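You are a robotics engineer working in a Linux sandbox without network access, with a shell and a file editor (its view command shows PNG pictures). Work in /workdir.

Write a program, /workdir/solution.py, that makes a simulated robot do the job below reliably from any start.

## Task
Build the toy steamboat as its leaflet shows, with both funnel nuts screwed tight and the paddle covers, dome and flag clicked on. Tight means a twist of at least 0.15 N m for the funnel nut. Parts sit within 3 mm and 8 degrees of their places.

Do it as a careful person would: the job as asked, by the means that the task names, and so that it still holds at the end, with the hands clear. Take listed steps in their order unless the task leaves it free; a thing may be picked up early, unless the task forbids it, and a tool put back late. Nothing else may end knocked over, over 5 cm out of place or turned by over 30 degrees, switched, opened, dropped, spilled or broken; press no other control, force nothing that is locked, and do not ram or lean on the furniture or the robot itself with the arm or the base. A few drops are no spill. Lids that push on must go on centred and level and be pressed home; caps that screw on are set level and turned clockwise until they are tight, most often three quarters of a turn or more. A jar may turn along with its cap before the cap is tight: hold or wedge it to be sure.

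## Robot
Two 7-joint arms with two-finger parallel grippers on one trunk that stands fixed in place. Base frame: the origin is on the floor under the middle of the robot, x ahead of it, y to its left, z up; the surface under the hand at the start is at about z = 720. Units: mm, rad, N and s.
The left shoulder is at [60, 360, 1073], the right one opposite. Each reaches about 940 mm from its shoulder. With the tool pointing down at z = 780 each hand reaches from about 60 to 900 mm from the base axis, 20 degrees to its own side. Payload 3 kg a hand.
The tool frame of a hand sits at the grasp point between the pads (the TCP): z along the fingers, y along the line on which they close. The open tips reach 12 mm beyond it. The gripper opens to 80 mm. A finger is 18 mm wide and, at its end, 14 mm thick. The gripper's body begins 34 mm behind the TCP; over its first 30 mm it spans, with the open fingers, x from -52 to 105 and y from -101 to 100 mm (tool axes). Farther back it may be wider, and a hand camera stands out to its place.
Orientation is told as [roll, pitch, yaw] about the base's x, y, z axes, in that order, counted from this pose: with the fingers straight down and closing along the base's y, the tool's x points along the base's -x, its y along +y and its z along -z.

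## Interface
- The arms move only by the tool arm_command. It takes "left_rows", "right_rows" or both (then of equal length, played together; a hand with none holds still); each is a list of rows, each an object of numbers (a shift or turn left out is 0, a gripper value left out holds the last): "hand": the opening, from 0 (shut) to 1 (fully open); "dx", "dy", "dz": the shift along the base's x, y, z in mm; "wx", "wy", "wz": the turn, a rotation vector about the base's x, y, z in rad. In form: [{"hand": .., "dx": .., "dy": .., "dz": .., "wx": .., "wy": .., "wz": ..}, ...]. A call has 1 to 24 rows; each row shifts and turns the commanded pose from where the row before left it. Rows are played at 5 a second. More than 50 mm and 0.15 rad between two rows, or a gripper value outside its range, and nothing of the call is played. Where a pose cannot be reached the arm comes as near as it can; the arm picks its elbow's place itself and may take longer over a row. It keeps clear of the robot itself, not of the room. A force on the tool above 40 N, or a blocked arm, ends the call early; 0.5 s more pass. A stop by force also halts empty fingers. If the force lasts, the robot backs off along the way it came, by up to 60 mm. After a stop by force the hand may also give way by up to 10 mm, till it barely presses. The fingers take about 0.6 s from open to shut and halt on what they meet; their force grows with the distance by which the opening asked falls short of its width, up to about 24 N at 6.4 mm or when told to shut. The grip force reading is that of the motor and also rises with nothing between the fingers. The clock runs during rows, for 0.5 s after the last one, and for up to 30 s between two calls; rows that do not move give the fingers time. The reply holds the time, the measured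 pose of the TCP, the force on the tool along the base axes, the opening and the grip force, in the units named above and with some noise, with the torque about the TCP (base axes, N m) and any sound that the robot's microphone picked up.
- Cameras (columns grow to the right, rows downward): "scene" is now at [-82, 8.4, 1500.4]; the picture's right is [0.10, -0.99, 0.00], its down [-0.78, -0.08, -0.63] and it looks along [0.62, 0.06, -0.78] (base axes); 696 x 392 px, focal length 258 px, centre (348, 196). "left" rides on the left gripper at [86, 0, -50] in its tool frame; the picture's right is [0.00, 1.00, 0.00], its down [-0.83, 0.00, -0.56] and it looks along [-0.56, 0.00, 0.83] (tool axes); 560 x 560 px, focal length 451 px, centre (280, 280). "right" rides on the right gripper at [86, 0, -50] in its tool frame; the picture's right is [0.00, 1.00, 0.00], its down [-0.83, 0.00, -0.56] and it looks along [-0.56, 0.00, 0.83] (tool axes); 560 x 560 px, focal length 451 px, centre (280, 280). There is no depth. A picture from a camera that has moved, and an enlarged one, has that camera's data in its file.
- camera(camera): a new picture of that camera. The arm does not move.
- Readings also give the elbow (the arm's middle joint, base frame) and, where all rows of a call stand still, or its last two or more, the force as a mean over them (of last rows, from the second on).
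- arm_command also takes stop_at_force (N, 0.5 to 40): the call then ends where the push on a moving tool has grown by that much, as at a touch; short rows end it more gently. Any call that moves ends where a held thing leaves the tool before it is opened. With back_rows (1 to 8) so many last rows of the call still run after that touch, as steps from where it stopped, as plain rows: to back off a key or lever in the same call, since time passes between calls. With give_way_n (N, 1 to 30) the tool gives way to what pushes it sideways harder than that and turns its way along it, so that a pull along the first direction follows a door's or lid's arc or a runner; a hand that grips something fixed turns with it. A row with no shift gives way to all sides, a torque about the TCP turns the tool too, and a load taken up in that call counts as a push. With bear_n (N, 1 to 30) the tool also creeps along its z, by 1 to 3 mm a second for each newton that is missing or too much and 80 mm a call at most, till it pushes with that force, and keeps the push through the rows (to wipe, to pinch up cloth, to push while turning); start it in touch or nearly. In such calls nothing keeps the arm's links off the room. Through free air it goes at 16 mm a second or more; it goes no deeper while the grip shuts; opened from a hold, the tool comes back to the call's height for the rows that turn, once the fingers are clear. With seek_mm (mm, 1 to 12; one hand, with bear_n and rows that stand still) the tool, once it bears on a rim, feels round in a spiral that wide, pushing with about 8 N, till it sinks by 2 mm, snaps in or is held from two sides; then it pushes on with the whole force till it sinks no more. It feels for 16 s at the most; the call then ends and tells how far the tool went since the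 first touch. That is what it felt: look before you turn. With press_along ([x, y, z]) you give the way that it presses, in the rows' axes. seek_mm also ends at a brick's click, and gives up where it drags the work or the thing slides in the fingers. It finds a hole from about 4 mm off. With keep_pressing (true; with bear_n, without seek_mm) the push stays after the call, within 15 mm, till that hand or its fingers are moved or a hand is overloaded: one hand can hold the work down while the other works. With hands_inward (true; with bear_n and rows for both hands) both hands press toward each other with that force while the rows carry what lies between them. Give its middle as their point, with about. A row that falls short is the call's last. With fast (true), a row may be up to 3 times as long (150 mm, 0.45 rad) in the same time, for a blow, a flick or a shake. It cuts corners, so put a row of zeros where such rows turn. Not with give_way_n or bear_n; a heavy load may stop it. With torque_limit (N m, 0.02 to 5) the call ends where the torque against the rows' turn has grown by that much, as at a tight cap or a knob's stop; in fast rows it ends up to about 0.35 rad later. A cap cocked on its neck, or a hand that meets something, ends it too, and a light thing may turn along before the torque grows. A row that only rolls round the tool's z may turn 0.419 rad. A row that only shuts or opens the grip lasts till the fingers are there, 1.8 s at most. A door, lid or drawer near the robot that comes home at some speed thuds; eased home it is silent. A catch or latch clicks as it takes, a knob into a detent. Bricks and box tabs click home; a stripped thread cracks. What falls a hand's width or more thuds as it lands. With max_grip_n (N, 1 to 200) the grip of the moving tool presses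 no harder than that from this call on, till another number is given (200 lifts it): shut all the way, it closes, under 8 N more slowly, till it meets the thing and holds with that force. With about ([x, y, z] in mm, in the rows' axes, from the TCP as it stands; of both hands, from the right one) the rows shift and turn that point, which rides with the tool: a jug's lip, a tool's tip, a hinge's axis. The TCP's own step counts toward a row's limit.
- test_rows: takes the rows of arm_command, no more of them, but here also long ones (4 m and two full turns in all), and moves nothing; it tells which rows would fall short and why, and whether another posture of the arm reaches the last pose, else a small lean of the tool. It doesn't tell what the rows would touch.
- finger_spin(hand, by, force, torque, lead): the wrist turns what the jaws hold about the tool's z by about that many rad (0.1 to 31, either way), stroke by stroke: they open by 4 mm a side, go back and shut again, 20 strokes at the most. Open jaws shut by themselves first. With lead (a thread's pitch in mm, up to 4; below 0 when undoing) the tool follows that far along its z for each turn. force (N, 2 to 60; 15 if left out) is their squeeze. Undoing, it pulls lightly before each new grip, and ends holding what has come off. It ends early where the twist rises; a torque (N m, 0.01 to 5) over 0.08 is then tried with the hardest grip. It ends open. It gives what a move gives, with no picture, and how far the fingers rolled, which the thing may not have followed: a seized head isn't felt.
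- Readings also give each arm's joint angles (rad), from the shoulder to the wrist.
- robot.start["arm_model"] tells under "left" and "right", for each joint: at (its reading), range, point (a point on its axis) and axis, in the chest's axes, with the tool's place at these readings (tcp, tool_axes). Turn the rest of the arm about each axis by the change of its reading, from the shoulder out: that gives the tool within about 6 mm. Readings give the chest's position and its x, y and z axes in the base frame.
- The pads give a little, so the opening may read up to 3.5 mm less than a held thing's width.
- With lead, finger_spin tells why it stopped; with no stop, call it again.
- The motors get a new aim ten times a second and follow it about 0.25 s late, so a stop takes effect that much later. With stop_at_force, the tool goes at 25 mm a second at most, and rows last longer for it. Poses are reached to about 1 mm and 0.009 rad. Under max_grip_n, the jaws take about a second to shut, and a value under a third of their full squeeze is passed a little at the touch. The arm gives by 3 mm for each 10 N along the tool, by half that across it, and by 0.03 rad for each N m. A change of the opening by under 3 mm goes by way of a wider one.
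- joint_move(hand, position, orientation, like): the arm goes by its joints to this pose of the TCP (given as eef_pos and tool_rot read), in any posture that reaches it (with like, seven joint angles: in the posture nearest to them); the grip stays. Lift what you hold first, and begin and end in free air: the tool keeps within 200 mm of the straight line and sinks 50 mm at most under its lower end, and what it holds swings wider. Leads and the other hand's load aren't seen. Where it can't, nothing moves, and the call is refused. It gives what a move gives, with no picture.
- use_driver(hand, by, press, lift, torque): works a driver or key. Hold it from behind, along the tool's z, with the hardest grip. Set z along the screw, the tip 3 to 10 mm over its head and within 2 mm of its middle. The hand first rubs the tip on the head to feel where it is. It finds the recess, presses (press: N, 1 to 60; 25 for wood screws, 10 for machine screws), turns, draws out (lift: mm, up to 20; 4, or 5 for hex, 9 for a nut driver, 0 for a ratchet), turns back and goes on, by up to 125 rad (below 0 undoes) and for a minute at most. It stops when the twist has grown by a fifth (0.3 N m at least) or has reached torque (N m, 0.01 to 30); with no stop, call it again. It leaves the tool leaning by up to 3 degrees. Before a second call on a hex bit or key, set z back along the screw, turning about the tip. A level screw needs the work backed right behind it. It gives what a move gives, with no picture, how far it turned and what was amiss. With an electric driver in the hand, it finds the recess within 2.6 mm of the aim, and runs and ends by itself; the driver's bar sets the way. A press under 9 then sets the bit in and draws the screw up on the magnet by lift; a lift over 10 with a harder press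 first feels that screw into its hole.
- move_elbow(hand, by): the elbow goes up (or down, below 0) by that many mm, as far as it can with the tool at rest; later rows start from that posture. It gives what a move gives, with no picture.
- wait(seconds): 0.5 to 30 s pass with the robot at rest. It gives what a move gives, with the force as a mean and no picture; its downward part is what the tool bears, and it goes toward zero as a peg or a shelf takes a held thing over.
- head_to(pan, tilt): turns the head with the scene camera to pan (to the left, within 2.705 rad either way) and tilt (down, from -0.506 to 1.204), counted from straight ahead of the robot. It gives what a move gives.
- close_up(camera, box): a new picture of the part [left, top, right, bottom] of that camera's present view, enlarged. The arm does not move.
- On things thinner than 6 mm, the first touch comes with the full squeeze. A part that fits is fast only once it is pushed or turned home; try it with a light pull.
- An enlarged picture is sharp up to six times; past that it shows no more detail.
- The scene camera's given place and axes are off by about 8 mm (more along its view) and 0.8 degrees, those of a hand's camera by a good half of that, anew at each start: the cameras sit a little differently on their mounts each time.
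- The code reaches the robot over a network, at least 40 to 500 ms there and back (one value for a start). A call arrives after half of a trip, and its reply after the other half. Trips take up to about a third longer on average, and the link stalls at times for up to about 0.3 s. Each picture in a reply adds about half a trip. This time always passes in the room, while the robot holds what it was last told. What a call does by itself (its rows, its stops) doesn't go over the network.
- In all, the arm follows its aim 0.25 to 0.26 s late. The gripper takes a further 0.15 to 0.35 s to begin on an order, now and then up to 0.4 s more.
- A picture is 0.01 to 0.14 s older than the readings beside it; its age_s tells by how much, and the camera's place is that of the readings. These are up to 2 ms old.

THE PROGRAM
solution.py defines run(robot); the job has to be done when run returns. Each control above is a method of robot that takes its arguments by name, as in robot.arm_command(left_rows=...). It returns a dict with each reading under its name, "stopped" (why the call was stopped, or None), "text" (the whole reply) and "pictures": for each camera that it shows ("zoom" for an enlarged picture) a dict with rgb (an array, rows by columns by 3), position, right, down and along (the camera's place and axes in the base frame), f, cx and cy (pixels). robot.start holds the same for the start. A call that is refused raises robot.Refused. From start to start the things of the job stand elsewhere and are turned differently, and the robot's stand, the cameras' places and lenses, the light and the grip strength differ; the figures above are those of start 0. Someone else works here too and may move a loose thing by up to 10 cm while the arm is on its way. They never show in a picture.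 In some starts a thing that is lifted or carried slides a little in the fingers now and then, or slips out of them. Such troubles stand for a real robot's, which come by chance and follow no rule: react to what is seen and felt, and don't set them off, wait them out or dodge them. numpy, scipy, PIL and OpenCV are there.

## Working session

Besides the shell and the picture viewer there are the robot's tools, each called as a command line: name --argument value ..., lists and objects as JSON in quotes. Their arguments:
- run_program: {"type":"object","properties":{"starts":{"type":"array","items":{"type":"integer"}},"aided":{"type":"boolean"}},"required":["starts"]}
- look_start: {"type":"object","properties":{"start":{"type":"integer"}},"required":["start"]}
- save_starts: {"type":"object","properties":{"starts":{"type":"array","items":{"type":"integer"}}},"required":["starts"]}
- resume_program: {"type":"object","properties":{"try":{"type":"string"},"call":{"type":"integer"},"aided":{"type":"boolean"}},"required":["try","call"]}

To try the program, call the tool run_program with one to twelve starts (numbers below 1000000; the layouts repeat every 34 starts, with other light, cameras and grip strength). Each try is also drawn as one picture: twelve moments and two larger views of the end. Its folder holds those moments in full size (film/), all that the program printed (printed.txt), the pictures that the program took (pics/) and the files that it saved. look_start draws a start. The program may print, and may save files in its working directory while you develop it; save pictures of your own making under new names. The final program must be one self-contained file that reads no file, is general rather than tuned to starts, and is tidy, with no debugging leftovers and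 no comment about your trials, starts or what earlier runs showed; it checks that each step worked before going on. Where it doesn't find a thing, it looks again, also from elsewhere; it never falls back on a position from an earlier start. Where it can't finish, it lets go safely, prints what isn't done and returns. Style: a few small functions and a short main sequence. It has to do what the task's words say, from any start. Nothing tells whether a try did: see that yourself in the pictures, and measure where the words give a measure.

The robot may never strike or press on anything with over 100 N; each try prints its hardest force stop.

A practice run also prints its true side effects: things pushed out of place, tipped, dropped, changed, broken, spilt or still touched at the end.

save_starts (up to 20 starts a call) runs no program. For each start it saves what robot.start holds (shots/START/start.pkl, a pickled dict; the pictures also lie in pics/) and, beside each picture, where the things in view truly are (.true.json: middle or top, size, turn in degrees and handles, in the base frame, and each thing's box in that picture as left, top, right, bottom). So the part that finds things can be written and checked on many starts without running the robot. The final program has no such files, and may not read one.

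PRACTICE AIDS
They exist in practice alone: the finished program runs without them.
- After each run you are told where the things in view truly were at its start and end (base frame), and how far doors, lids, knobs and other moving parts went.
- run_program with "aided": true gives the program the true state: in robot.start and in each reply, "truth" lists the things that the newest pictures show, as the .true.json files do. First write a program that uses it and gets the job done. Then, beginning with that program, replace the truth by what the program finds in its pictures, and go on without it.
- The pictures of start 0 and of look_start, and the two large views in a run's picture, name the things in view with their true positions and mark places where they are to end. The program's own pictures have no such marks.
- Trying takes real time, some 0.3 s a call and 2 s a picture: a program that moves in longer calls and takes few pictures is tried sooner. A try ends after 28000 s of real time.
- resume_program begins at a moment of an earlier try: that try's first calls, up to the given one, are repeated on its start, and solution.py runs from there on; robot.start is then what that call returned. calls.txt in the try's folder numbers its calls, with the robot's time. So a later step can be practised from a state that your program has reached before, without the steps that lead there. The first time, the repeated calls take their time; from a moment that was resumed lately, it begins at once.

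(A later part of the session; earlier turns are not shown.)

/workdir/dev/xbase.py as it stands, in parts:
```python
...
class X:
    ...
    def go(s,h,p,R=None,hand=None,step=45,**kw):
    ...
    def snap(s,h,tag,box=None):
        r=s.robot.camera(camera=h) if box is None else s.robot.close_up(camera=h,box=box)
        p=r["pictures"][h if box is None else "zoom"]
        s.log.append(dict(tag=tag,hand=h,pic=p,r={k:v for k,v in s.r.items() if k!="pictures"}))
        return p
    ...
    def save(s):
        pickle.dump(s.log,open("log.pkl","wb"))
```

```bash
cd /workdir && cat dev/meas.py dev/t3.py dev/t4.py dev/t5.py dev/t6.py dev/xbase.py dev/lm.py tab.py mont.py
```

```text
import sys,pickle,json,glob
sys.path.insert(0,'/workdir/dev')
from eng import *
np.set_printoptions(suppress=True,precision=2,linewidth=200)
def loadpic(f):
    p=json.load(open(f[:-4]+'.json')); p['rgb']=cv2.imread(f)[:,:,::-1].copy(); return p
def gfit(build,x,views,reaches=(3,1.5,.8,.5),free=None,count=500,step=None,camf=None):
    """generic fit. build(x)->(shape,T) with fixed topology"""
    x=np.array(x,float); free=np.arange(len(x)) if free is None else np.array(free)
    for reach in reaches:
        sh,T=build(x); rows=[]
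        P=[build(x+np.eye(len(x))[k]*1e-2) for k in free]
        for v in views:
            pts,uv,ac=v.outline(sh,T,count)
            if len(pts)<5: continue
            # locate on edges
            a,b=sh.ends[:,0],sh.ends[:,1]; w=b-a
            t=np.clip(((pts[:,None]-a)*w).sum(2)/(w*w).sum(1),0,1); d=np.linalg.norm(a+t[...,None]*w-pts[:,None],axis=2); k=d.argmin(1); t=t[np.arange(len(k)),k][:,None]
            base=v.pixel(apply(T,a[k]+t*w[k]))
            J=np.stack([((v.pixel(apply(T2,s2.ends[k,0]*(1-t)+t*s2.ends[k,1]))-base)*ac).sum(1)/1e-2 for s2,T2 in P],1)
            s=v.scale(apply(T,pts.mean(0)))
            o,st=v.edges(uv,ac,max(2.5*reach*s,2)); rows.append((J/s,o/s,st,np.full(len(J),1/s)))
        J,o,st,px=(np.concatenate(z) for z in zip(*rows)); dx=np.zeros(len(free))
        for wd in np.geomspace(reach,reach/2.5,8):
            w,g=match(o,st,J@dx,np.maximum(wd,.7*px)[:,None]); dx+=np.linalg.solve((J.T*w)@J+.05*np.eye(len(dx)),J.T@(w*g))
        x[free]+=dx
    return x,(w.mean(),np.sqrt((w*g*g).sum()/w.sum()))
def draw(v,items,count=900,crop=None,size=None):
    im=v.rgb[:,:,::-1].copy(); U=[v.outline(sh,T,count)[1] for sh,T in items]; U=np.concatenate(U); k=1; o=np.zeros(2)
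    if crop and len(U):
        c=(U.max(0)+U.min(0))/2; h=(U.max(0)-U.min(0)).max()/2*crop; o=c-h; k=size/(2*h)
        im=cv2.warpAffine(im,np.array([[k,0,-k*o[0]],[0,k,-k*o[1]]]),(size,size),flags=cv2.INTER_CUBIC)
    for u in (U-o)*k: cv2.circle(im,tuple(np.round(u*8).astype(int)),6,(0,255,0),-1,cv2.LINE_AA,3)
    return im
def mont(ims,cols,out='/workdir/m.png'):
    h=max(i.shape[0] for i in ims); w=max(i.shape[1] for i in ims)
    M=np.zeros((-(-len(ims)//cols)*h,cols*w,3),np.uint8)
    for k,i in enumerate(ims):
        r,c=divmod(k,cols); M[r*h:r*h+i.shape[0],c*w:c*w+i.shape[1]]=i
    cv2.imwrite(out,M)
CAL={'right':nudge(np.array([4.1,-3.3,-5.3,.0007,-.0005,-.0041])),'left':nudge(np.array([1.9,4.8,3.8,.0005,-.0039,.0048]))}
def tri(pairs):
    A=np.zeros((3,3)); b=np.zeros(3)
    for v,u in pairs:
        o=v.T[:3,3]; d=unit(v.ground(u,0)-o); M=np.eye(3)-np.outer(d,d); A+=M; b+=M@o
    return np.linalg.solve(A,b)
from meas import *
L=pickle.load(open('/workdir/runs/005_start0/log.pkl','rb'))
V=[View(l['pic'],CAL[l['hand']]) for l in L]
TH=pose((629.5,96,762),turn('z',-90))
D=dict(sx=-107,sy=20,s2x=-99,s2y=40,s3x=-80,w=50,b1x=96,b2x=136,b2y=43,b3x=171,b3y=27,b4x=195,b4y=5,
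 bx=42,by=82,bz=0.01,ix=28,iy0=56,iy1=76,px=36,py=66,pr=2,ph=6,ro=18,ri=15,rh=5,stx=29,str=4,sth=84,pox=-82,por=6.5,poh=38,hx=83,hr=7,hh=19,dx=132.5,dro=15,dri=12,dh=5,mx=173,mro=10,mri=6.6,mh=13,slot=3.5,sd=7)
def hull(d):
    half=[(d['sx'],d['sy']),(d['s2x'],d['s2y']),(d['s3x'],d['w']),(d['b1x'],d['w']),(d['b2x'],d['b2y']),(d['b3x'],d['b3y']),(d['b4x'],d['b4y'])]
    P=[prism([(x,-y) for x,y in half]+half[::-1],-1.5,0,'deck')]
    def ring(x,ro,ri,h): return lathe([(ro,0),(ro,h),(ri,h),(ri,0)],'red',(x,0,0))
    def post(x,y,r,h,c,z=0): return lathe([(r,z),(r,h-c),(r-c,h),(0,h)],'white',(x,y,0),n=16)
    P+=[ring(0,d['ro'],d['ri'],d['rh']),ring(d['dx'],d['dro'],d['dri'],d['dh']),ring(d['mx'],d['mro'],d['mri'],d['mh'])]
    P+=[post(d['stx'],0,d['str'],d['sth'],1),post(-d['stx'],0,d['str'],d['sth'],1),post(d['pox'],0,d['por'],d['poh'],1),post(d['hx'],0,d['hr'],d['hh'],1)]
    for s in (1,-1):
        rect=lambda x,y0,y1,z:np.array([(-x,y0,z),(x,y0,z),(x,y1,z),(-x,y1,z)])*[s,s,1]
        P.append(loft([rect(d['bx'],50.1,d['by'],-28),rect(d['bx'],50.1,d['by'],d['bz']),rect(d['ix'],d['iy0'],d['iy1'],d['bz']),rect(d['ix'],d['iy0'],d['iy1'],-28)],'red'))
        P+=[post(k*d['px'],s*d['py'],d['pr'],d['ph'],.7,d['bz']) for k in (1,-1)]
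    return Shape(*P)
def calib(sh,T,C,V,H,reaches=(3,1.5,.8,.5)):
    hs=list(C)
    for reach in reaches:
        rows=[]
        for v,h in zip(V,H):
            v.T=v.told@C[h]; pts,uv,ac=v.outline(sh,T,600); s=v.scale(T[:3,3])
            J,push,q=jacobian(v,T,pts,ac); JJ=np.zeros((len(J),18)); JJ[:,:6]=J; k=6+6*hs.index(h); JJ[:,k:k+6]=-np.c_[push,np.cross(q,push)]
            o,st=v.edges(uv,ac,max(2.5*reach*s,2)); rows.append((JJ/s,o/s,st,np.full(len(J),1/s)))
        J,o,st,px=(np.concatenate(z) for z in zip(*rows)); dx=np.zeros(18)
        for wd in np.geomspace(reach,reach/2.5,8):
            w,g=match(o,st,J@dx,np.maximum(wd,.7*px)[:,None]); dx+=np.linalg.solve((J.T*w)@J+.05*np.eye(len(dx)),J.T@(w*g))
        T=T@nudge(dx[:6]); C={h:C[h]@nudge(dx[6+6*i:12+6*i]) for i,h in enumerate(hs)}
    for v,h in zip(V,H): v.T=v.told@C[h]
    print('calib',w.mean(),np.sqrt((w*g*g).sum()/w.sum()),T[:3,3],Rotation.from_matrix(T[:3,:3]).as_euler('xyz',True))
    for h in hs: print(h,C[h][:3,3],Rotation.from_matrix(C[h][:3,:3]).as_rotvec()*1000)
    return T,C
H=[l['hand'] for l in L]; C=CAL; K=list(D)
if __name__=='__main__':
  for it in range(2):
    TH,C=calib(hull(D),TH,C,V,H)
    x,q=gfit(lambda x:(hull(dict(zip(K,x))),TH),[D[k] for k in K],V,(1.5,.8,.5) if it==0 else (.6,.4),count=700); D=dict(zip(K,x)); print(q,{k:round(float(v),2) for k,v in D.items()})
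  TH,C=calib(hull(D),TH,C,V,H,(.5,.4))
  pickle.dump((D,TH,C),open('hull0.pkl','wb'))
  sh=hull(D)
  for i in list(range(0,44,4))+list(range(44,54)):
    vs=V[i:i+4] if i<44 else [V[i]]
    x,q=gfit(lambda x:(sh,TH@pose(np.r_[x,0])),np.zeros(2),vs,(.8,.5)); print(L[i]['hand'],L[i]['tag'],x,np.round(q,2))
  mont([draw(V[k],[(sh,TH)]) for k in (6,14,41,42,43,15)],3)
from t3 import *
D,TH0,_=pickle.load(open('hull0.pkl','rb'))
D.update(stx=29,pox=-82,hx=83,dx=132,mx=173,px=36,py=66,w=50,b4x=195,sx=-106.7,s2x=-98.6,s3x=-79.7,b3x=170.5,b2x=135,b1x=95.5)
sh=hull(D)
def calib1(sh,T,C,V,fk,reaches=(6,4,3,1.5,.8,.5,.4),fitf=True):
    for v in V: v.f0=getattr(v,'f0',v.f)
    for reach in reaches:
        rows=[]
        for v in V:
            v.T=v.told@C; v.f=v.f0*fk; pts,uv,ac=v.outline(sh,T,600); s=v.scale(T[:3,3])
            J,push,q=jacobian(v,T,pts,ac); JJ=np.c_[J,-push,-np.cross(q,push),((uv-v.centre)*ac).sum(1)*fitf]
            o,st=v.edges(uv,ac,max(2.5*reach*s,2)); rows.append((JJ/s,o/s,st,np.full(len(J),1/s)))
        J,o,st,px=(np.concatenate(z) for z in zip(*rows)); dx=np.zeros(13)
        for wd in np.geomspace(reach,reach/2.5,8):
            w,g=match(o,st,J@dx,np.maximum(wd,.7*px)[:,None]); dx+=np.linalg.solve((J.T*w)@J+.05*np.eye(len(dx)),J.T@(w*g))
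        T=T@nudge(dx[:6]); C=C@nudge(dx[6:12]); fk*=1+dx[12]
    for v in V: v.T=v.told@C; v.f=v.f0*fk
    print('calib %.3f %.3f'%(w.mean(),np.sqrt((w*g*g).sum()/w.sum())),T[:3,3],Rotation.from_matrix(T[:3,:3]).as_euler('xyz',True),C[:3,3],Rotation.from_matrix(C[:3,:3]).as_rotvec()*1000,fk)
    return T,C,fk
if __name__=='__main__':
 for fitf in (0,1):
  for h,vs in (('right',V[:44:4]),('right',V[:44]),('left',V[44:])):
    T,C,fk=calib1(sh,TH0,CAL[h],vs,1,fitf=fitf)
    if h=='left':
      for v in vs: print(gfit(lambda x:(sh,T@pose(np.r_[x,0])),np.zeros(2),[v],(1.5,.8,.5))[0],end=' ')
      print()
from meas import *
F=sorted(glob.glob('/workdir/runs/006_start0/pics/*_zoom.png'))
C={'r':(nudge(np.array([2.98,-3.05,-5.74,.00078,.00263,-.00462])),.9945),'l':(nudge(np.array([.21,4.02,9.3,-.0008,.0002,.0007])),.9957)}
V=[]
for i,f in enumerate(F):
    c,k=C['r' if i<20 else 'l']; v=View(loadpic(f),c); v.f*=k; V.append(v)
def rrect(a,b,r,n=4):
    return [(sx*(a-r)+r*np.cos(t),sy*(b-r)+r*np.sin(t)) for q,(sx,sy) in enumerate(((1,1),(-1,1),(-1,-1),(1,-1))) for t in (np.linspace(0,1,n)+q)*np.pi/2]
def hole(x,r,h,p): return lathe([(r,h+.02),(0,h+.02)],p,(x,0,0),n=16)
def disc(x,r,h,p): return lathe([(r,h-1),(r,h+.02),(0,h+.02)],p,(x,0,0),n=16)
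def arc(R,h,n=13):
    a=np.arcsin((R-h)/R); t=np.linspace(a,np.pi-a,n); return np.c_[R*np.cos(t),R*np.sin(t)-(R-h)]
UP=pose(R=turn('x',90))
S=dict(
ballast=(lambda r,h,c:[lathe([(0,0),(r,0),(r,h-c),(r-c,h),(0,h)],'steel')],[14,22,1],[0,1],(431,-114,729,0,0,0)),
dome=(lambda r,h,r2,H:[lathe([(0,0),(r,0),(r,h)]+[(r2*np.cos(a),h+(H-h)*np.sin(a)) for a in np.linspace(0,np.pi/2,6)],'blue')],[21,10,20,17],[2,3],(420,-186,729,0,0,0)),
flag=(lambda r,h,r2,H,L,z0,z1,zt:[lathe([(0,0),(r,0),(r,h),(r2,H),(0,H)],'red'),moved(prism([(-L,zt),(-6,z0),(-6,z1)],-.75,.75,'red'),UP)],[7.5,22,5,25,33,7,23,15],[4,5,6],(396,-285,720,0,0,-15)),
buoy=(lambda ro,ri,h,c:[lathe([(ri+c,0),(ro-c,0),(ro-.3*c,.3*c),(ro,c),(ro,h-c),(ro-.3*c,h-.3*c),(ro-c,h),(ri+c,h),(ri+.3*c,h-.3*c),(ri,h-c),(ri,c),(ri+.3*c,.3*c),(ri+c,0)],'white')],[17.3,7,11,3],[7,8],(445,-342,720,0,0,0)),
nut=(lambda r,ri,h:[lathe([(ri,0),(r,0),(r,h),(ri,h),(ri,0)],'black')],[14.7,4.3,14],[30,31],(479,186,729,0,0,0)),
duck=(lambda r,h,bx,bz,a,b,c,hx,hz,hr,kx,kz,ka,kb,kc:[lathe([(0,0),(r,0),(r,h),(0,h)],'yellow'),ball((bx,0,bz),(a,b,c),'yellow'),ball((hx,0,hz),(hr,hr,hr),'yellow'),ball((kx,0,kz),(ka,kb,kc),'orange',12)],[11,9,-1,20,14,12.5,12,4,35,8,13,33,4.5,4,2],[11,12,13],(790,-192,720,0,0,107)),
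mast=(lambda r,h,r2,H:[lathe([(r,12),(r,h),(r2,h),(r2,H-1),(r2-1,H),(0,H)],'brown')],[6,66,4,78],[14,15],(680,-190,729,0,0,0)),
roof=(lambda a,b,h,r,x,hr:[prism(rrect(a,b,r),0,h,'blue'),disc(x,hr,h,'black'),disc(-x,hr,h,'black')],[54,28,8,7,29,4.6],[16,17],(411,60,737,0,0,90)),
cabin=(lambda a,b,h,r,x,hr:[prism(rrect(a,b,r),0,h,'white'),disc(x,hr,h,'black'),disc(-x,hr,h,'black')],[50,26,28,3,29,4.6],[18,19],(495,65,729,0,0,92)),
funnel=(lambda r,h,z0,z1,rc,ri,c:[lathe([(0,0),(r,0),(r,z0),(r,z1),(r,h),(rc,h),(ri,h-c),(ri,1)],['yellow','yellow','red']+['yellow']*4)],[11.8,34,14,22,6,4.5,1.5],[20,21],(394,456,720,0,0,0)),
cover=(lambda R,h,w,x,er,ei,eh:[moved(prism(arc(R,h),-w,w,'white'),UP)]+[lathe([(er,0),(er,eh),(ei,eh),(ei,0)],'white',(k*x,0,0),n=16) for k in (1,-1)],[30,24,15,36,7,3,7],[22,23,24],(486,420,720,0,0,-23)),
wheel=(lambda R,w,t,ar,al:[moved(p,UP) for p in [lathe([(0,-w),(R,-w),(R,t-w),(0,t-w)],'green'),lathe([(0,w-t),(R,w-t),(R,w),(0,w)],'green'),lathe([(0,-al),(ar,-al),(ar,al),(0,al)],'white',n=12)]],[24,8,2,2.5,14],[25,26,27],(420,306,759,0,0,90)),
house=(lambda r,h,z0,z1,sr,H:[lathe([(0,0),(r,0),(r,z0),(r,z1),(r,h),(sr,h),(sr,H-1),(sr-1,H),(0,H)],['white','white','teal']+['white']*5)],[19,42,27,37,6,48],[28,29],(365,284,725,0,-16,0)),
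)
if __name__=='__main__':
  ims=[]
  for n in (sys.argv[1:] or S):
    b,d,idx,p=S[n]; vs=[V[i] for i in idx]; sh=Shape(*b(*d))
    mk=lambda x:pose(x[:3],Rotation.from_euler('xyz',x[3:6],True).as_matrix())
    p=np.array(p,float); fr=[0,1,2,5]+([3,4] if n=='house' else [])
    p,q=gfit(lambda x:(sh,mk(x)),p,vs,(6,4,3,2,1.5,1),free=fr,count=300)
    x,q=gfit(lambda x:(Shape(*b(*x[6:])),mk(x)),np.r_[p,d],vs,(1.5,1,.7,.5,.3),free=fr+list(range(6,6+len(d))),count=400)
    print(n,x[:6],dict(zip(b.__code__.co_varnames,x[6:].round(2).tolist())),np.round(q,2))
    ims+=[draw(v,[(Shape(*b(*x[6:])),mk(x))],250,1.3,260) for v in vs]
  mont(ims,6)
from t5 import *
import t5
L=pickle.load(open('/workdir/runs/007_start0/log.pkl','rb'))
c,k=C['l']; v=View(L[1]['pic'],c); v.f*=k
def plane(v,uv,axis,val):
    o=v.T[:3,3]; d=v.ground(uv,0)-o; return o+d*(val-o[axis])/d[axis]
off=np.array([2.8,-.3,1.5]); tcp=np.array(L[1]['r']['right_eef_pos'])
for n,uv,dy in (('tip',(785,78),30),('tip',(830,78),30),('cam',(556,251),13),('cam',(607,283),13),('cam',(518,297),13),('cam',(574,337),13),('bar',(600,303),5),('bar',(735,354),5),('block',(947,238),17),('block',(947,333),17),('body',(763,192),98),('body',(880,192),98),('body',(762,400),98),('body',(884,400),98),('wrist',(693,405),0),('wrist',(921,405),0)):
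    print(n,plane(v,(np.array(uv)-[504,0])/.9,1,tcp[1]+dy)+off-tcp)
v=View(L[2]['pic'],c); v.f*=k; tcp=np.array(L[2]['r']['right_eef_pos']); print(L[2]['r']['right_opening'])
for n,uv,dy in (('tipin',(1222,115),9),('tipout',(1190,115),9),('knee',(1190,152),9),('flare',(1166,190),9),('base',(1166,216),9),('padend',(1222,158),9),('tipin2',(1292,114),9),('block',(1224,237),52),('block',(1307,237),52),('link7',(1474,420),0),('link7',(1470,398),0)):
    print(n,plane(v,(np.array(uv)-[1008,0])/.9,1,tcp[1]+dy)+off-tcp)
# wheel with stand
vs=[V[i] for i in (25,26,27)]
def wheel(R,w,t,al,sx,g,sw,sz):
    return Shape(*[moved(p,UP) for p in [lathe([(0,-w),(R,-w),(R,t-w),(0,t-w)],'green'),lathe([(0,w-t),(R,w-t),(R,w),(0,w)],'green'),lathe([(0,-al),(2.5,-al),(2.5,al),(0,al)],'white',n=12)]],
      *[box(*sorted((3.3*k,sx*k)),*sorted((g*s,sw*s)),-30,sz,'wood') for k in (1,-1) for s in (1,-1)])
mk=lambda x:pose(x[:3],turn('z',x[3]))
x=np.array([418.5,306.8,757.2,90,24,8,1.6,14,29,9.5,15.5,5])
x,q=gfit(lambda x:(wheel(*x[4:]),mk(x)),x,vs,(2,1.5,1,.7,.5,.3)); print(x,q)
ims=[draw(v,[(wheel(*x[4:]),mk(x))],500,1.1,400) for v in vs]
def buoy(ro,ri,h,e):
    a=np.linspace(0,2*np.pi,17)+np.pi/16; s=lambda u:np.sign(u)*abs(u)**e
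    return Shape(lathe(list(zip((ro+ri)/2+(ro-ri)/2*s(np.sin(a)),h/2-h/2*s(np.cos(a)))),'white'))
vs=[V[7],V[8]]; x,q=gfit(lambda x:(buoy(*x[3:]),pose(x[:3])),[446,-341.8,720.2,17.4,7.3,11,.6],vs,(1,.7,.5,.3),free=[0,1,2,3,4,6]); print(x,q)
ims+=[draw(vs[1],[(buoy(*x[3:]),pose(x[:3]))],300,1.1,400)]
L=pickle.load(open('/workdir/runs/005_start0/log.pkl','rb')); c,k=C['r']
W=[View(l['pic'],c) for l in L[:44:4]]
for v in W: v.f*=k
print('leaflet',[plane(W[1],uv,2,721) for uv in ((121,355),(545,357))])
print('board',plane(W[4],(182,300),2,729),plane(V[2],(30,77),2,729),plane(V[2],(300,35),2,729),plane(V[2],(8,300),2,729),plane(V[25],(300,25),2,729),plane(V[25],(503,300),2,729),plane(V[14],(400,325),2,729))
mont(ims,4)
import numpy as np, pickle
from scipy.spatial.transform import Rotation as Rot
R0 = np.diag([-1.,1,-1])
CAMP = np.array([86.,0,-50]); TILT = 0.597
class X:
    def __init__(s, robot):
        s.robot=robot; s.r=robot.start; s.log=[]
    def pose(s,h):
        return np.array(s.r[h+"_eef_pos"]), Rot.from_euler("xyz", s.r[h+"_tool_rot"]).as_matrix()
    def go(s,h,p,R=None,hand=None,step=45,**kw):
        p0,Rc=s.pose(h)
        d=np.array(p)-p0
        w=Rot.from_matrix(R@Rc.T).as_rotvec() if R is not None else np.zeros(3)
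        n=int(max(1,np.ceil(np.linalg.norm(d)/step),np.ceil(np.linalg.norm(w)/0.14)))
        row=dict(dx=d[0]/n,dy=d[1]/n,dz=d[2]/n,wx=w[0]/n,wy=w[1]/n,wz=w[2]/n)
        if hand is not None: row["hand"]=hand
        while n>0:
            k=min(n,24); n-=k
            s.r=s.robot.arm_command(**{h+"_rows":[row]*k},**kw)
            if s.r["stopped"]: print("STOP",s.r["stopped"]); break
        return s.r
    def look(s,h,t,dist,yaw,tilt):
        R=Rot.from_euler("z",np.radians(yaw)).as_matrix()@Rot.from_euler("y",TILT-np.radians(tilt)).as_matrix()
        al=R@R0@np.array([-np.sin(TILT),0,np.cos(TILT)])
        p=np.array(t)-al*dist-R@R0@CAMP
        s.go(h,p,R); s.r=s.robot.wait(seconds=0.6)
        print(h,np.round(p),np.round(s.pose(h)[0]-p,1),np.round(Rot.from_matrix(s.pose(h)[1]@R.T).as_rotvec(),3))
    def snap(s,h,tag,box=None):
        r=s.robot.camera(camera=h) if box is None else s.robot.close_up(camera=h,box=box)
        p=r["pictures"][h if box is None else "zoom"]
        s.log.append(dict(tag=tag,hand=h,pic=p,r={k:v for k,v in s.r.items() if k!="pictures"}))
        return p
    def zoom(s,h,tag,t,size):
        import numpy as np
        p,R=s.pose(h); T=R@R0
        al=T@np.array([-np.sin(TILT),0,np.cos(TILT)]); ri=T[:,1]; dn=np.cross(al,ri)
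        d=np.array(t)-(p+T@CAMP); f=s.robot.start["pictures"][h]["f"]
        u,v=280+f*d@ri/(d@al),280+f*d@dn/(d@al); w=f*size/2/(d@al)
        return s.snap(h,tag,[max(0,u-w),max(0,v-w),min(560,u+w),min(560,v+w)])
    def save(s):
        pickle.dump(s.log,open("log.pkl","wb"))
import sys,pickle,cv2,numpy as np
# lm.py log cols scale idx...
L=pickle.load(open(sys.argv[1],'rb')); cols=int(sys.argv[2]); sc=float(sys.argv[3])
idx=[int(i) for i in sys.argv[4:]] or range(len(L))
ims=[]
for i in idx:
    im=np.ascontiguousarray(L[i]['pic']['rgb'][:,:,::-1])
    if sc!=1: im=cv2.resize(im,None,fx=sc,fy=sc,interpolation=cv2.INTER_AREA if sc<1 else cv2.INTER_CUBIC)
    cv2.putText(im,f"{i} {L[i]['tag']}",(3,14),0,0.5,(0,255,255),1); ims.append(im)
h=max(i.shape[0] for i in ims); w=max(i.shape[1] for i in ims)
M=np.zeros((-(-len(ims)//cols)*h,cols*w,3),np.uint8)
for k,i in enumerate(ims):
    r,c=divmod(k,cols); M[r*h:r*h+i.shape[0],c*w:c*w+i.shape[1]]=i
cv2.imwrite('/workdir/m.png',M)
import json,pickle,sys,collections,os
T=collections.defaultdict(list)
for s in sorted(int(x) for x in os.listdir('shots')):
    seen=set()
    for c in ('scene','left','right'):
        for t in json.load(open(f'shots/{s}/pics/000_{c}.true.json'))['things']:
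            k=(t['name'],tuple(t['centre']))
            if k in seen: continue
            seen.add(k); T[t['name']].append((s,t))
for n,l in T.items():
    print(n,set(tuple(t['size']) for s,t in l), set(k for s,t in l for k in t))
    print('  '+'; '.join(f"{s}:{t['centre'][0]:.0f},{t['centre'][1]:.0f},{t['centre'][2]:.0f} y{t['yaw']:.0f}"+(f" T{t['tilt']}" if t['tilt'] else '') for s,t in l))
import sys, cv2, numpy as np
# mont.py out cols scale files...
out, cols, sc = sys.argv[1], int(sys.argv[2]), float(sys.argv[3])
ims=[cv2.imread(f) for f in sys.argv[4:]]
ims=[cv2.resize(i,None,fx=sc,fy=sc,interpolation=cv2.INTER_AREA if sc<1 else cv2.INTER_CUBIC) for i in ims]
h=max(i.shape[0] for i in ims); w=max(i.shape[1] for i in ims)
rows=(len(ims)+cols-1)//cols
M=np.zeros((rows*h,cols*w,3),np.uint8)
for k,i in enumerate(ims):
    r,c=divmod(k,cols); M[r*h:r*h+i.shape[0],c*w:c*w+i.shape[1]]=i
    cv2.putText(M,sys.argv[4+k].split('/')[-1][:-4],(c*w+3,r*h+12),0,0.4,(0,255,255),1)
cv2.imwrite(out,M)
```

View /workdir/start0/pics/000_scene.png

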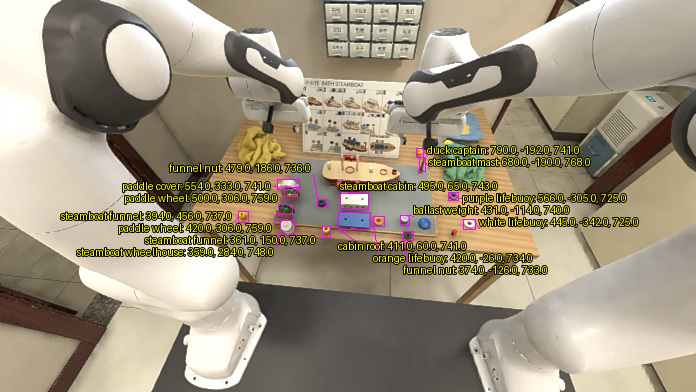

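```bash
cd /workdir && python dev/lm.py runs/008_start19/log.pkl 2 1 1 2 3 4 && python -c "
import pickle
L=pickle.load(open('runs/008_start19/log.pkl','rb'))
for l in L[:6]: print(l['tag'],l['pic']['rgb'].shape,{k:v for k,v in l['pic'].items() if k!='rgb'})
print(L[-1]['O']); 
for t in L[-1]['truth'][:3]: print(t)
print(L[0]['r'].keys())
"; cat solution.py | tail -40; ls runs/008_start19 runs/008_start19/film
```

```text
wide (392, 696, 3) {'position': array([ -81. ,   -4.1, 1500.9]), 'right': array([-4.850e-02, -9.988e-01, -1.000e-04]), 'down': array([-0.7746,  0.0377, -0.6313]), 'along': array([ 0.6306, -0.0306, -0.7755]), 'f': 289.1, 'cx': 348.0, 'cy': 196.0, 'age_s': 0.046}
tile (392, 696, 3) {'position': array([ -81.2,   -4. , 1500.9]), 'right': array([-0.0484, -0.9988,  0.    ]), 'down': array([-0.7745,  0.0375, -0.6314]), 'along': array([ 0.6307, -0.0305, -0.7754]), 'f': 1102.0, 'cx': 600.3, 'cy': 86.8, 'age_s': 0.032}
tile (392, 696, 3) {'position': array([ -81.4,   -4. , 1500.9]), 'right': array([-0.0484, -0.9988,  0.    ]), 'down': array([-0.7744,  0.0375, -0.6315]), 'along': array([ 0.6308, -0.0306, -0.7753]), 'f': 1282.6, 'cx': 613.5, 'cy': 312.4, 'age_s': 0.036}
tile (392, 696, 3) {'position': array([ -81.3,   -4. , 1500.9]), 'right': array([-0.0484, -0.9988,  0.    ]), 'down': array([-0.7745,  0.0375, -0.6315]), 'along': array([ 0.6308, -0.0305, -0.7754]), 'f': 1111.2, 'cx': 1.9, 'cy': 108.0, 'age_s': 0.036}
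tile (392, 696, 3) {'position': array([ -81.3,   -4. , 1500.9]), 'right': array([-0.0484, -0.9988,  0.    ]), 'down': array([-0.7745,  0.0375, -0.6315]), 'along': array([ 0.6307, -0.0305, -0.7754]), 'f': 1285.0, 'cx': 16.9, 'cy': 331.3, 'age_s': 0.045}
cal (560, 560, 3) {'position': array([ 431.2,  -57.3, 1044.3]), 'right': array([-8.010e-02,  9.968e-01,  3.000e-04]), 'down': array([0.8152, 0.0654, 0.5756]), 'along': array([ 0.5737,  0.0464, -0.8178]), 'f': 450.9, 'cx': 280.0, 'cy': 280.0, 'age_s': 0.029}
[628.  -4. 764.]
{'name': 'ballast weight', 'centre': [483.0, -409.0, 731.0], 'size': [28.0, 28.0, 22.0], 'yaw': -84.0, 'tilt': 0, 'foot_top_z': [720.0, 742.0]}
{'name': 'steamboat cabin', 'centre': [495.0, -35.0, 743.0], 'size': [100.0, 52.0, 28.0], 'yaw': -88.0, 'tilt': 0, 'foot_top_z': [729.0, 757.0]}
{'name': 'cabin roof', 'centre': [411.0, -40.0, 741.0], 'size': [108.0, 56.0, 8.0], 'yaw': -90.0, 'tilt': 0, 'foot_top_z': [737.0, 745.0]}
dict_keys(['stopped', 'text', 'time_s', 'left_eef_pos', 'left_tool_rot', 'left_force', 'left_wrist_torque', 'left_opening', 'left_grasp_force', 'left_joint angles', 'left_elbow', 'right_eef_pos', 'right_tool_rot', 'right_force', 'right_wrist_torque', 'right_opening', 'right_grasp_force', 'right_joint angles', 'right_elbow', "right joints allow a turn about the tool's z of", 'chest position', 'chest axes', 'head pan, tilt', 'truth'])
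        R=Rot.from_euler("z",np.radians(yaw)).as_matrix()@Rot.from_euler("y",TILT-np.radians(tilt)).as_matrix()
        al=R@R0@np.array([-np.sin(TILT),0,np.cos(TILT)])
        p=np.array(t)-al*dist-R@R0@CAMP
        s.go(h,p,R); s.r=s.robot.wait(seconds=0.6)
        print(h,np.round(p),np.round(s.pose(h)[0]-p,1),np.round(Rot.from_matrix(s.pose(h)[1]@R.T).as_rotvec(),3))
    def snap(s,h,tag,box=None):
        r=s.robot.camera(camera=h) if box is None else s.robot.close_up(camera=h,box=box)
        p=r["pictures"][h if box is None else "zoom"]
        s.log.append(dict(tag=tag,hand=h,pic=p,r={k:v for k,v in s.r.items() if k!="pictures"}))
        return p
    def zoom(s,h,tag,t,size):
        import numpy as np
        p,R=s.pose(h); T=R@R0
        al=T@np.array([-np.sin(TILT),0,np.cos(TILT)]); ri=T[:,1]; dn=np.cross(al,ri)
        d=np.array(t)-(p+T@CAMP); f=s.robot.start["pictures"][h]["f"]
        u,v=280+f*d@ri/(d@al),280+f*d@dn/(d@al); w=f*size/2/(d@al)
        return s.snap(h,tag,[max(0,u-w),max(0,v-w),min(560,u+w),min(560,v+w)])
    def save(s):
        pickle.dump(s.log,open("log.pkl","wb"))
def run(robot):
    np.set_printoptions(suppress=True,precision=2)
    x=X(robot)
    Z=lambda a:Rot.from_euler("z",a,degrees=True).as_matrix()
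    h="right"
    cmd=list(x.pose(h))
    def err(p,R): 
        q,S=x.pose(h); return np.r_[q-p,Rot.from_matrix(S@R.T).as_rotvec()*1000]
    def step(d,w,n,**kw):
        cmd[0]=cmd[0]+d; cmd[1]=Rot.from_rotvec(w).as_matrix()@cmd[1]
        x.r=robot.arm_command(right_rows=[dict(zip(("dx","dy","dz","wx","wy","wz"),np.r_[d,w]/n))]*n,**kw)
    for P,R in ((np.array([560,0,960.]),Z(90)),(np.array([630,-60,960.]),Z(80))):
        step(P-cmd[0],Rot.from_matrix(R@cmd[1].T).as_rotvec(),12); print("arrive",err(P,R))
        for i in range(2):
            x.r=robot.wait(seconds=.5); print(" wait",err(P,R))
        for i in range(4):
            e=err(P,R); step(-e[:3],-e[3:]/1000,1); print(" corr",err(P,R),"vs cmd",err(*cmd))
        for dz,n in ((-2,1),(-3,2),(-5,2),(-10,3),(-20,4),(20,1),(-8,4)):
            P=P+[0,0,dz]; step(np.array([0,0,dz]),np.zeros(3),n,stop_at_force=4); print(" down",dz,err(P,R),"vs cmd",err(*cmd),x.r["time_s"],x.r["right_force"])
        for i in range(3):
            e=err(P,R); step(-e[:3],-e[3:]/1000,1); print(" corr",err(P,R),"vs cmd",err(*cmd))
runs/008_start19:
calls.txt
film
film.png
log.pkl
pics
printed.txt
solution.py

runs/008_start19/film:
00_0s.png
01_5s.png
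02_5s.png
03_10s.png
04_17s.png
05_22s.png
06_22s.png
07_30s.png
08_36s.png
09_43s.png
10_43s.png
11_48s.png
```

View /workdir/m.png

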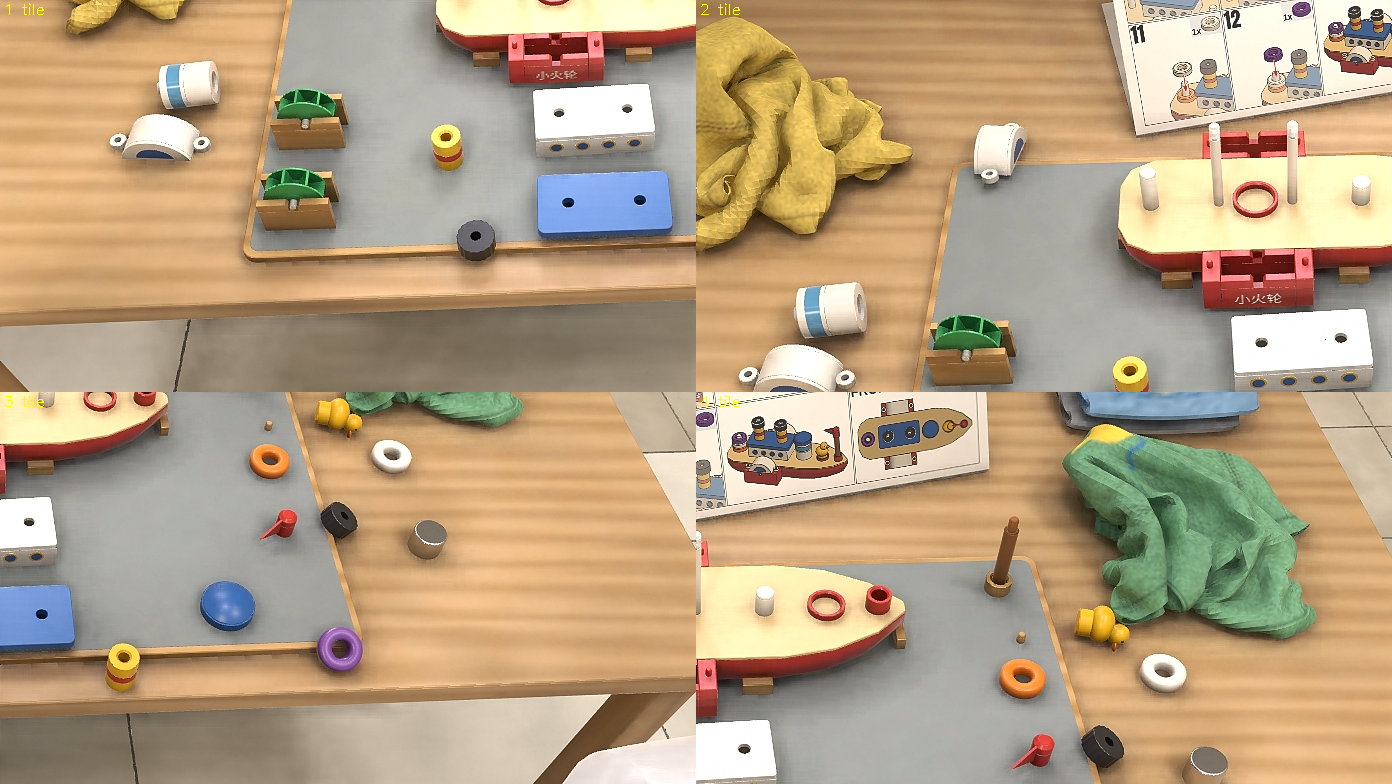

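```bash
cd /workdir && python dev/lm.py runs/008_start10/log.pkl 4 0.7 5 6 7 8 9 10 11 12; cat runs/008_start10/solution.py | tail -28; python - <<'E'
import pickle
s=pickle.load(open('shots/0/start.pkl','rb'))
print(s['arm_model']['right'] if 'arm_model' in s else s.keys())
print(s['text'][:1500])
E
```

```text
        import numpy as np
        p,R=s.pose(h); T=R@R0
        al=T@np.array([-np.sin(TILT),0,np.cos(TILT)]); ri=T[:,1]; dn=np.cross(al,ri)
        d=np.array(t)-(p+T@CAMP); f=s.robot.start["pictures"][h]["f"]
        u,v=280+f*d@ri/(d@al),280+f*d@dn/(d@al); w=f*size/2/(d@al)
        return s.snap(h,tag,[max(0,u-w),max(0,v-w),min(560,u+w),min(560,v+w)])
    def save(s):
        pickle.dump(s.log,open("log.pkl","wb"))
def run(robot):
    x=X(robot)
    Z=lambda a:Rot.from_euler("z",a,degrees=True).as_matrix()
    roof=[t for t in robot.start["truth"] if t["name"]=="cabin roof"][0]["centre"]
    O=np.array([roof[0]+217,roof[1]+36,764.])
    x.go("left",[450,500,1050],Z(-45)); x.go("right",[450,-500,1050],Z(45))
    p=robot.start["pictures"]["scene"]
    def px(P):
        d=np.array(P)-p["position"]; return np.array([d@p["right"],d@p["down"]])/(d@p["along"])*p["f"]+[p["cx"],p["cy"]]
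    x.snap("scene","wide")
    for X0,X1 in ((-420,90),(30,540)):
        for Y0,Y1 in ((-320,-50),(-110,230)):
            U=np.array([px(O+[Y,-Xx,z]) for Xx in (X0,X1) for Y in (Y0,Y1) for z in (-44,0)])
            x.snap("scene","tile",[float(v) for v in np.r_[np.clip(U.min(0),0,[696,392]),np.clip(U.max(0),0,[696,392])]])
    for h,s in (("right",1),("left",-1)):
        for yaw,tilt,d,at in ((5,35,340,40),(80,50,290,20),(165,20,320,40),(90,10,215,20)):
            x.look(h,O+[0,-at,0],d,s*yaw,tilt); x.snap(h,"cal")
        x.go(h,[450,-s*500,1050],Z(s*45))
    x.log.append(dict(O=O,truth=robot.start["truth"]))
    x.save()
{'at': [0.38135, -0.01606, 0.09652, 2.24659, 0.00192, 0.91089, 0.4763], 'range': [[-2.86234, 2.86234], [-1.72788, 1.72788], [-2.86234, 2.86234], [0.10472, 3.03687], [-2.86234, 2.86234], [-0.57596, 3.12414], [-3.64774, 2.07694]], 'point': [[60.0, -360.0, 0.0], [60.0, -360.0, 0.0], [55.3, -361.9, 316.0], [128.6, -323.9, 317.3], [443.0, -161.4, 147.1], [443.0, -161.4, 147.1], [521.2, -121.0, 40.1]], 'axis': [[0.0, 0.0, 1.0], [-0.3722, 0.9281, 0.0], [-0.0148, -0.0059, 0.9999], [-0.4599, 0.888, -0.0015], [0.702, 0.3625, -0.613], [-0.4589, 0.8885, 0.0], [0.0001, 0.0, -1.0]], 'slides': [False, False, False, False, False, False, False], 'tcp': [521.2, -121.0, -59.9], 'tool_axes': [[-1.0, -0.0004, -0.0001], [-0.0004, 1.0, 0.0], [0.0001, 0.0, -1.0]]}
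time_s: 0.0
left_eef_pos: [592.4, 315.6, 981.6]
left_tool_rot: [0.0, 0.0, 0.0]
left_force: [0.1, -0.6, -0.4]
left_wrist_torque: [-0.02, -0.01, -0.01]
left_opening: 79.8
left_grasp_force: 0.1
left_joint angles: [0.066, 0.072, 0.017, 2.229, -0.002, 0.841, 0.086]
left_elbow: [165.4, 354.2, 1380.5]
right_eef_pos: [521.2, -120.8, 1013.0]
right_tool_rot: [0.0, 0.0, 0.0]
right_force: [0.3, 0.3, 0.6]
right_wrist_torque: [-0.02, -0.02, 0.01]
right_opening: 80.2
right_grasp_force: 0.0
right_joint angles: [0.382, -0.016, 0.096, 2.246, 0.002, 0.911, 0.476]
right_elbow: [127.3, -323.2, 1389.2]
chest position: [0.1, -0.1, 1072.9]
chest axes: [[1.0, 0.0004, 0.0], [-0.0004, 1.0, 0.0], [0.0, 0.0, 1.0]]
head pan, tilt: [0.103, 0.894]
```

View /workdir/m.png

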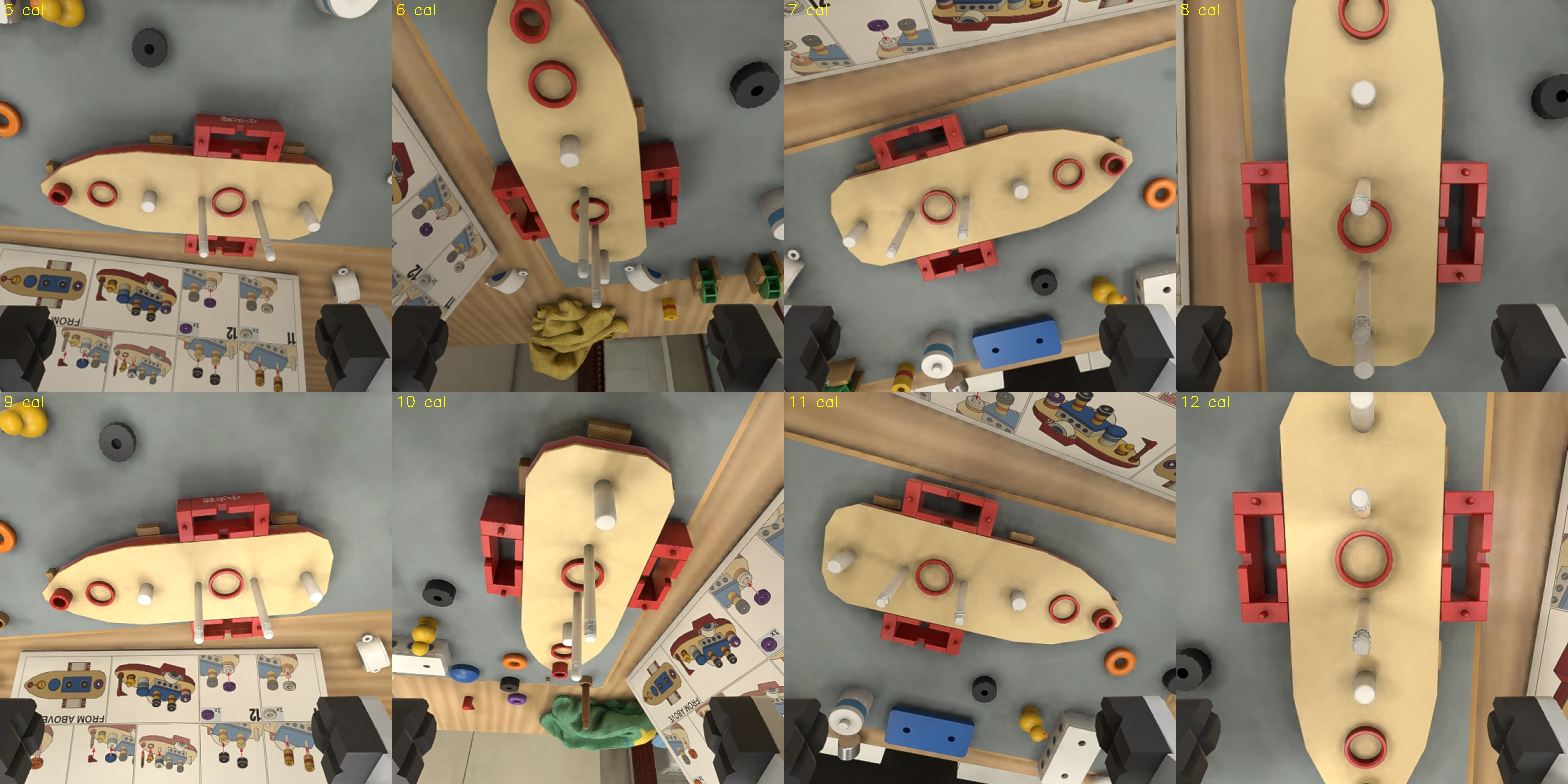

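```bash
cd /workdir && python - <<'E'
import json,numpy as np
P=[]
for s in range(20):
    T={}
    for c in ('scene','left','right'):
        for t in json.load(open(f'shots/{s}/pics/000_{c}.true.json'))['things']: T[(t['name'],tuple(t['centre']))]=t
    r=[t for t in T.values() if t['name']=='cabin roof']
    if not r: print(s,'no roof'); continue
    O=np.array(r[0]['centre'])+[217,36,0]
    print(s,O[:2],end='; ')
    P+=[(O[1]-t['centre'][1],t['centre'][0]-O[0]) for t in T.values()]
P=np.array(P); print(P.min(0),P.max(0))
import cv2
im=np.full((700,1200,3),255,np.uint8)
cv2.rectangle(im,(550-254,300-92),(550+326,300+248),(0,0,0),1)
for x,y in P: cv2.circle(im,(int(550+x),int(300-y)),3,(0,0,255),-1)
cv2.imwrite('m.png',cv2.resize(im,None,fx=.6,fy=.6,interpolation=cv2.INTER_AREA))
E
cat dev/xbase.py > solution.py; cat >> solution.py <<'E'
def run(robot):
    x=X(robot)
    Z=lambda a:Rot.from_euler("z",a,degrees=True).as_matrix()
    x.go("left",[380,600,1080],Z(-20)); x.go("right",[380,-600,1080],Z(20))
    r=robot.head_to(pan=0,tilt=0.8)
    p=x.snap("scene","wide")
    roof=[t for t in robot.camera(camera="scene")["truth"] if t["name"]=="cabin roof"][0]["centre"]
    O=np.array([roof[0]+217,roof[1]+36,764.])
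    def px(P):
        d=np.array(P)-p["position"]; return np.array([d@p["right"],d@p["down"]])/(d@p["along"])*p["f"]+[p["cx"],p["cy"]]
    def tile(tag,P):
        U=np.array([px(q) for q in P])
        x.snap("scene",tag,[float(v) for v in np.r_[np.clip(U.min(0),0,[696,392]),np.clip(U.max(0),0,[696,392])]])
    tile("hull",[[a,b,750] for a in (380,830) for b in (-400,400)])
    for X0 in (-470,-160,150):
        for Y0 in (-310,-70):
            tile("tile",[O+[Y,-Xx,z] for Xx in (X0,X0+380) for Y in (Y0,Y0+290) for z in (-44,-10)])
    x.log.append(dict(O=O,truth=robot.camera(camera="scene")["truth"]))
    x.save()
E
```

```text
0 [628.  96.]; 1 [578.  96.]; 2 [578.  46.]; 3 [628.  96.]; 4 [628.  46.]; 5 [578.  -4.]; 6 [628.  96.]; 7 [528.  96.]; 8 [528. 146.]; 9 [678.  96.]; 10 [528.  46.]; 11 [628. 146.]; 12 [628.  -4.]; 13 [678.  -4.]; 14 [628.  -4.]; 15 [678. -54.]; 16 [528.  96.]; 17 [578.  96.]; 18 [628.  46.]; 19 [628.  -4.]; [-397. -274.] [442. 197.]
```

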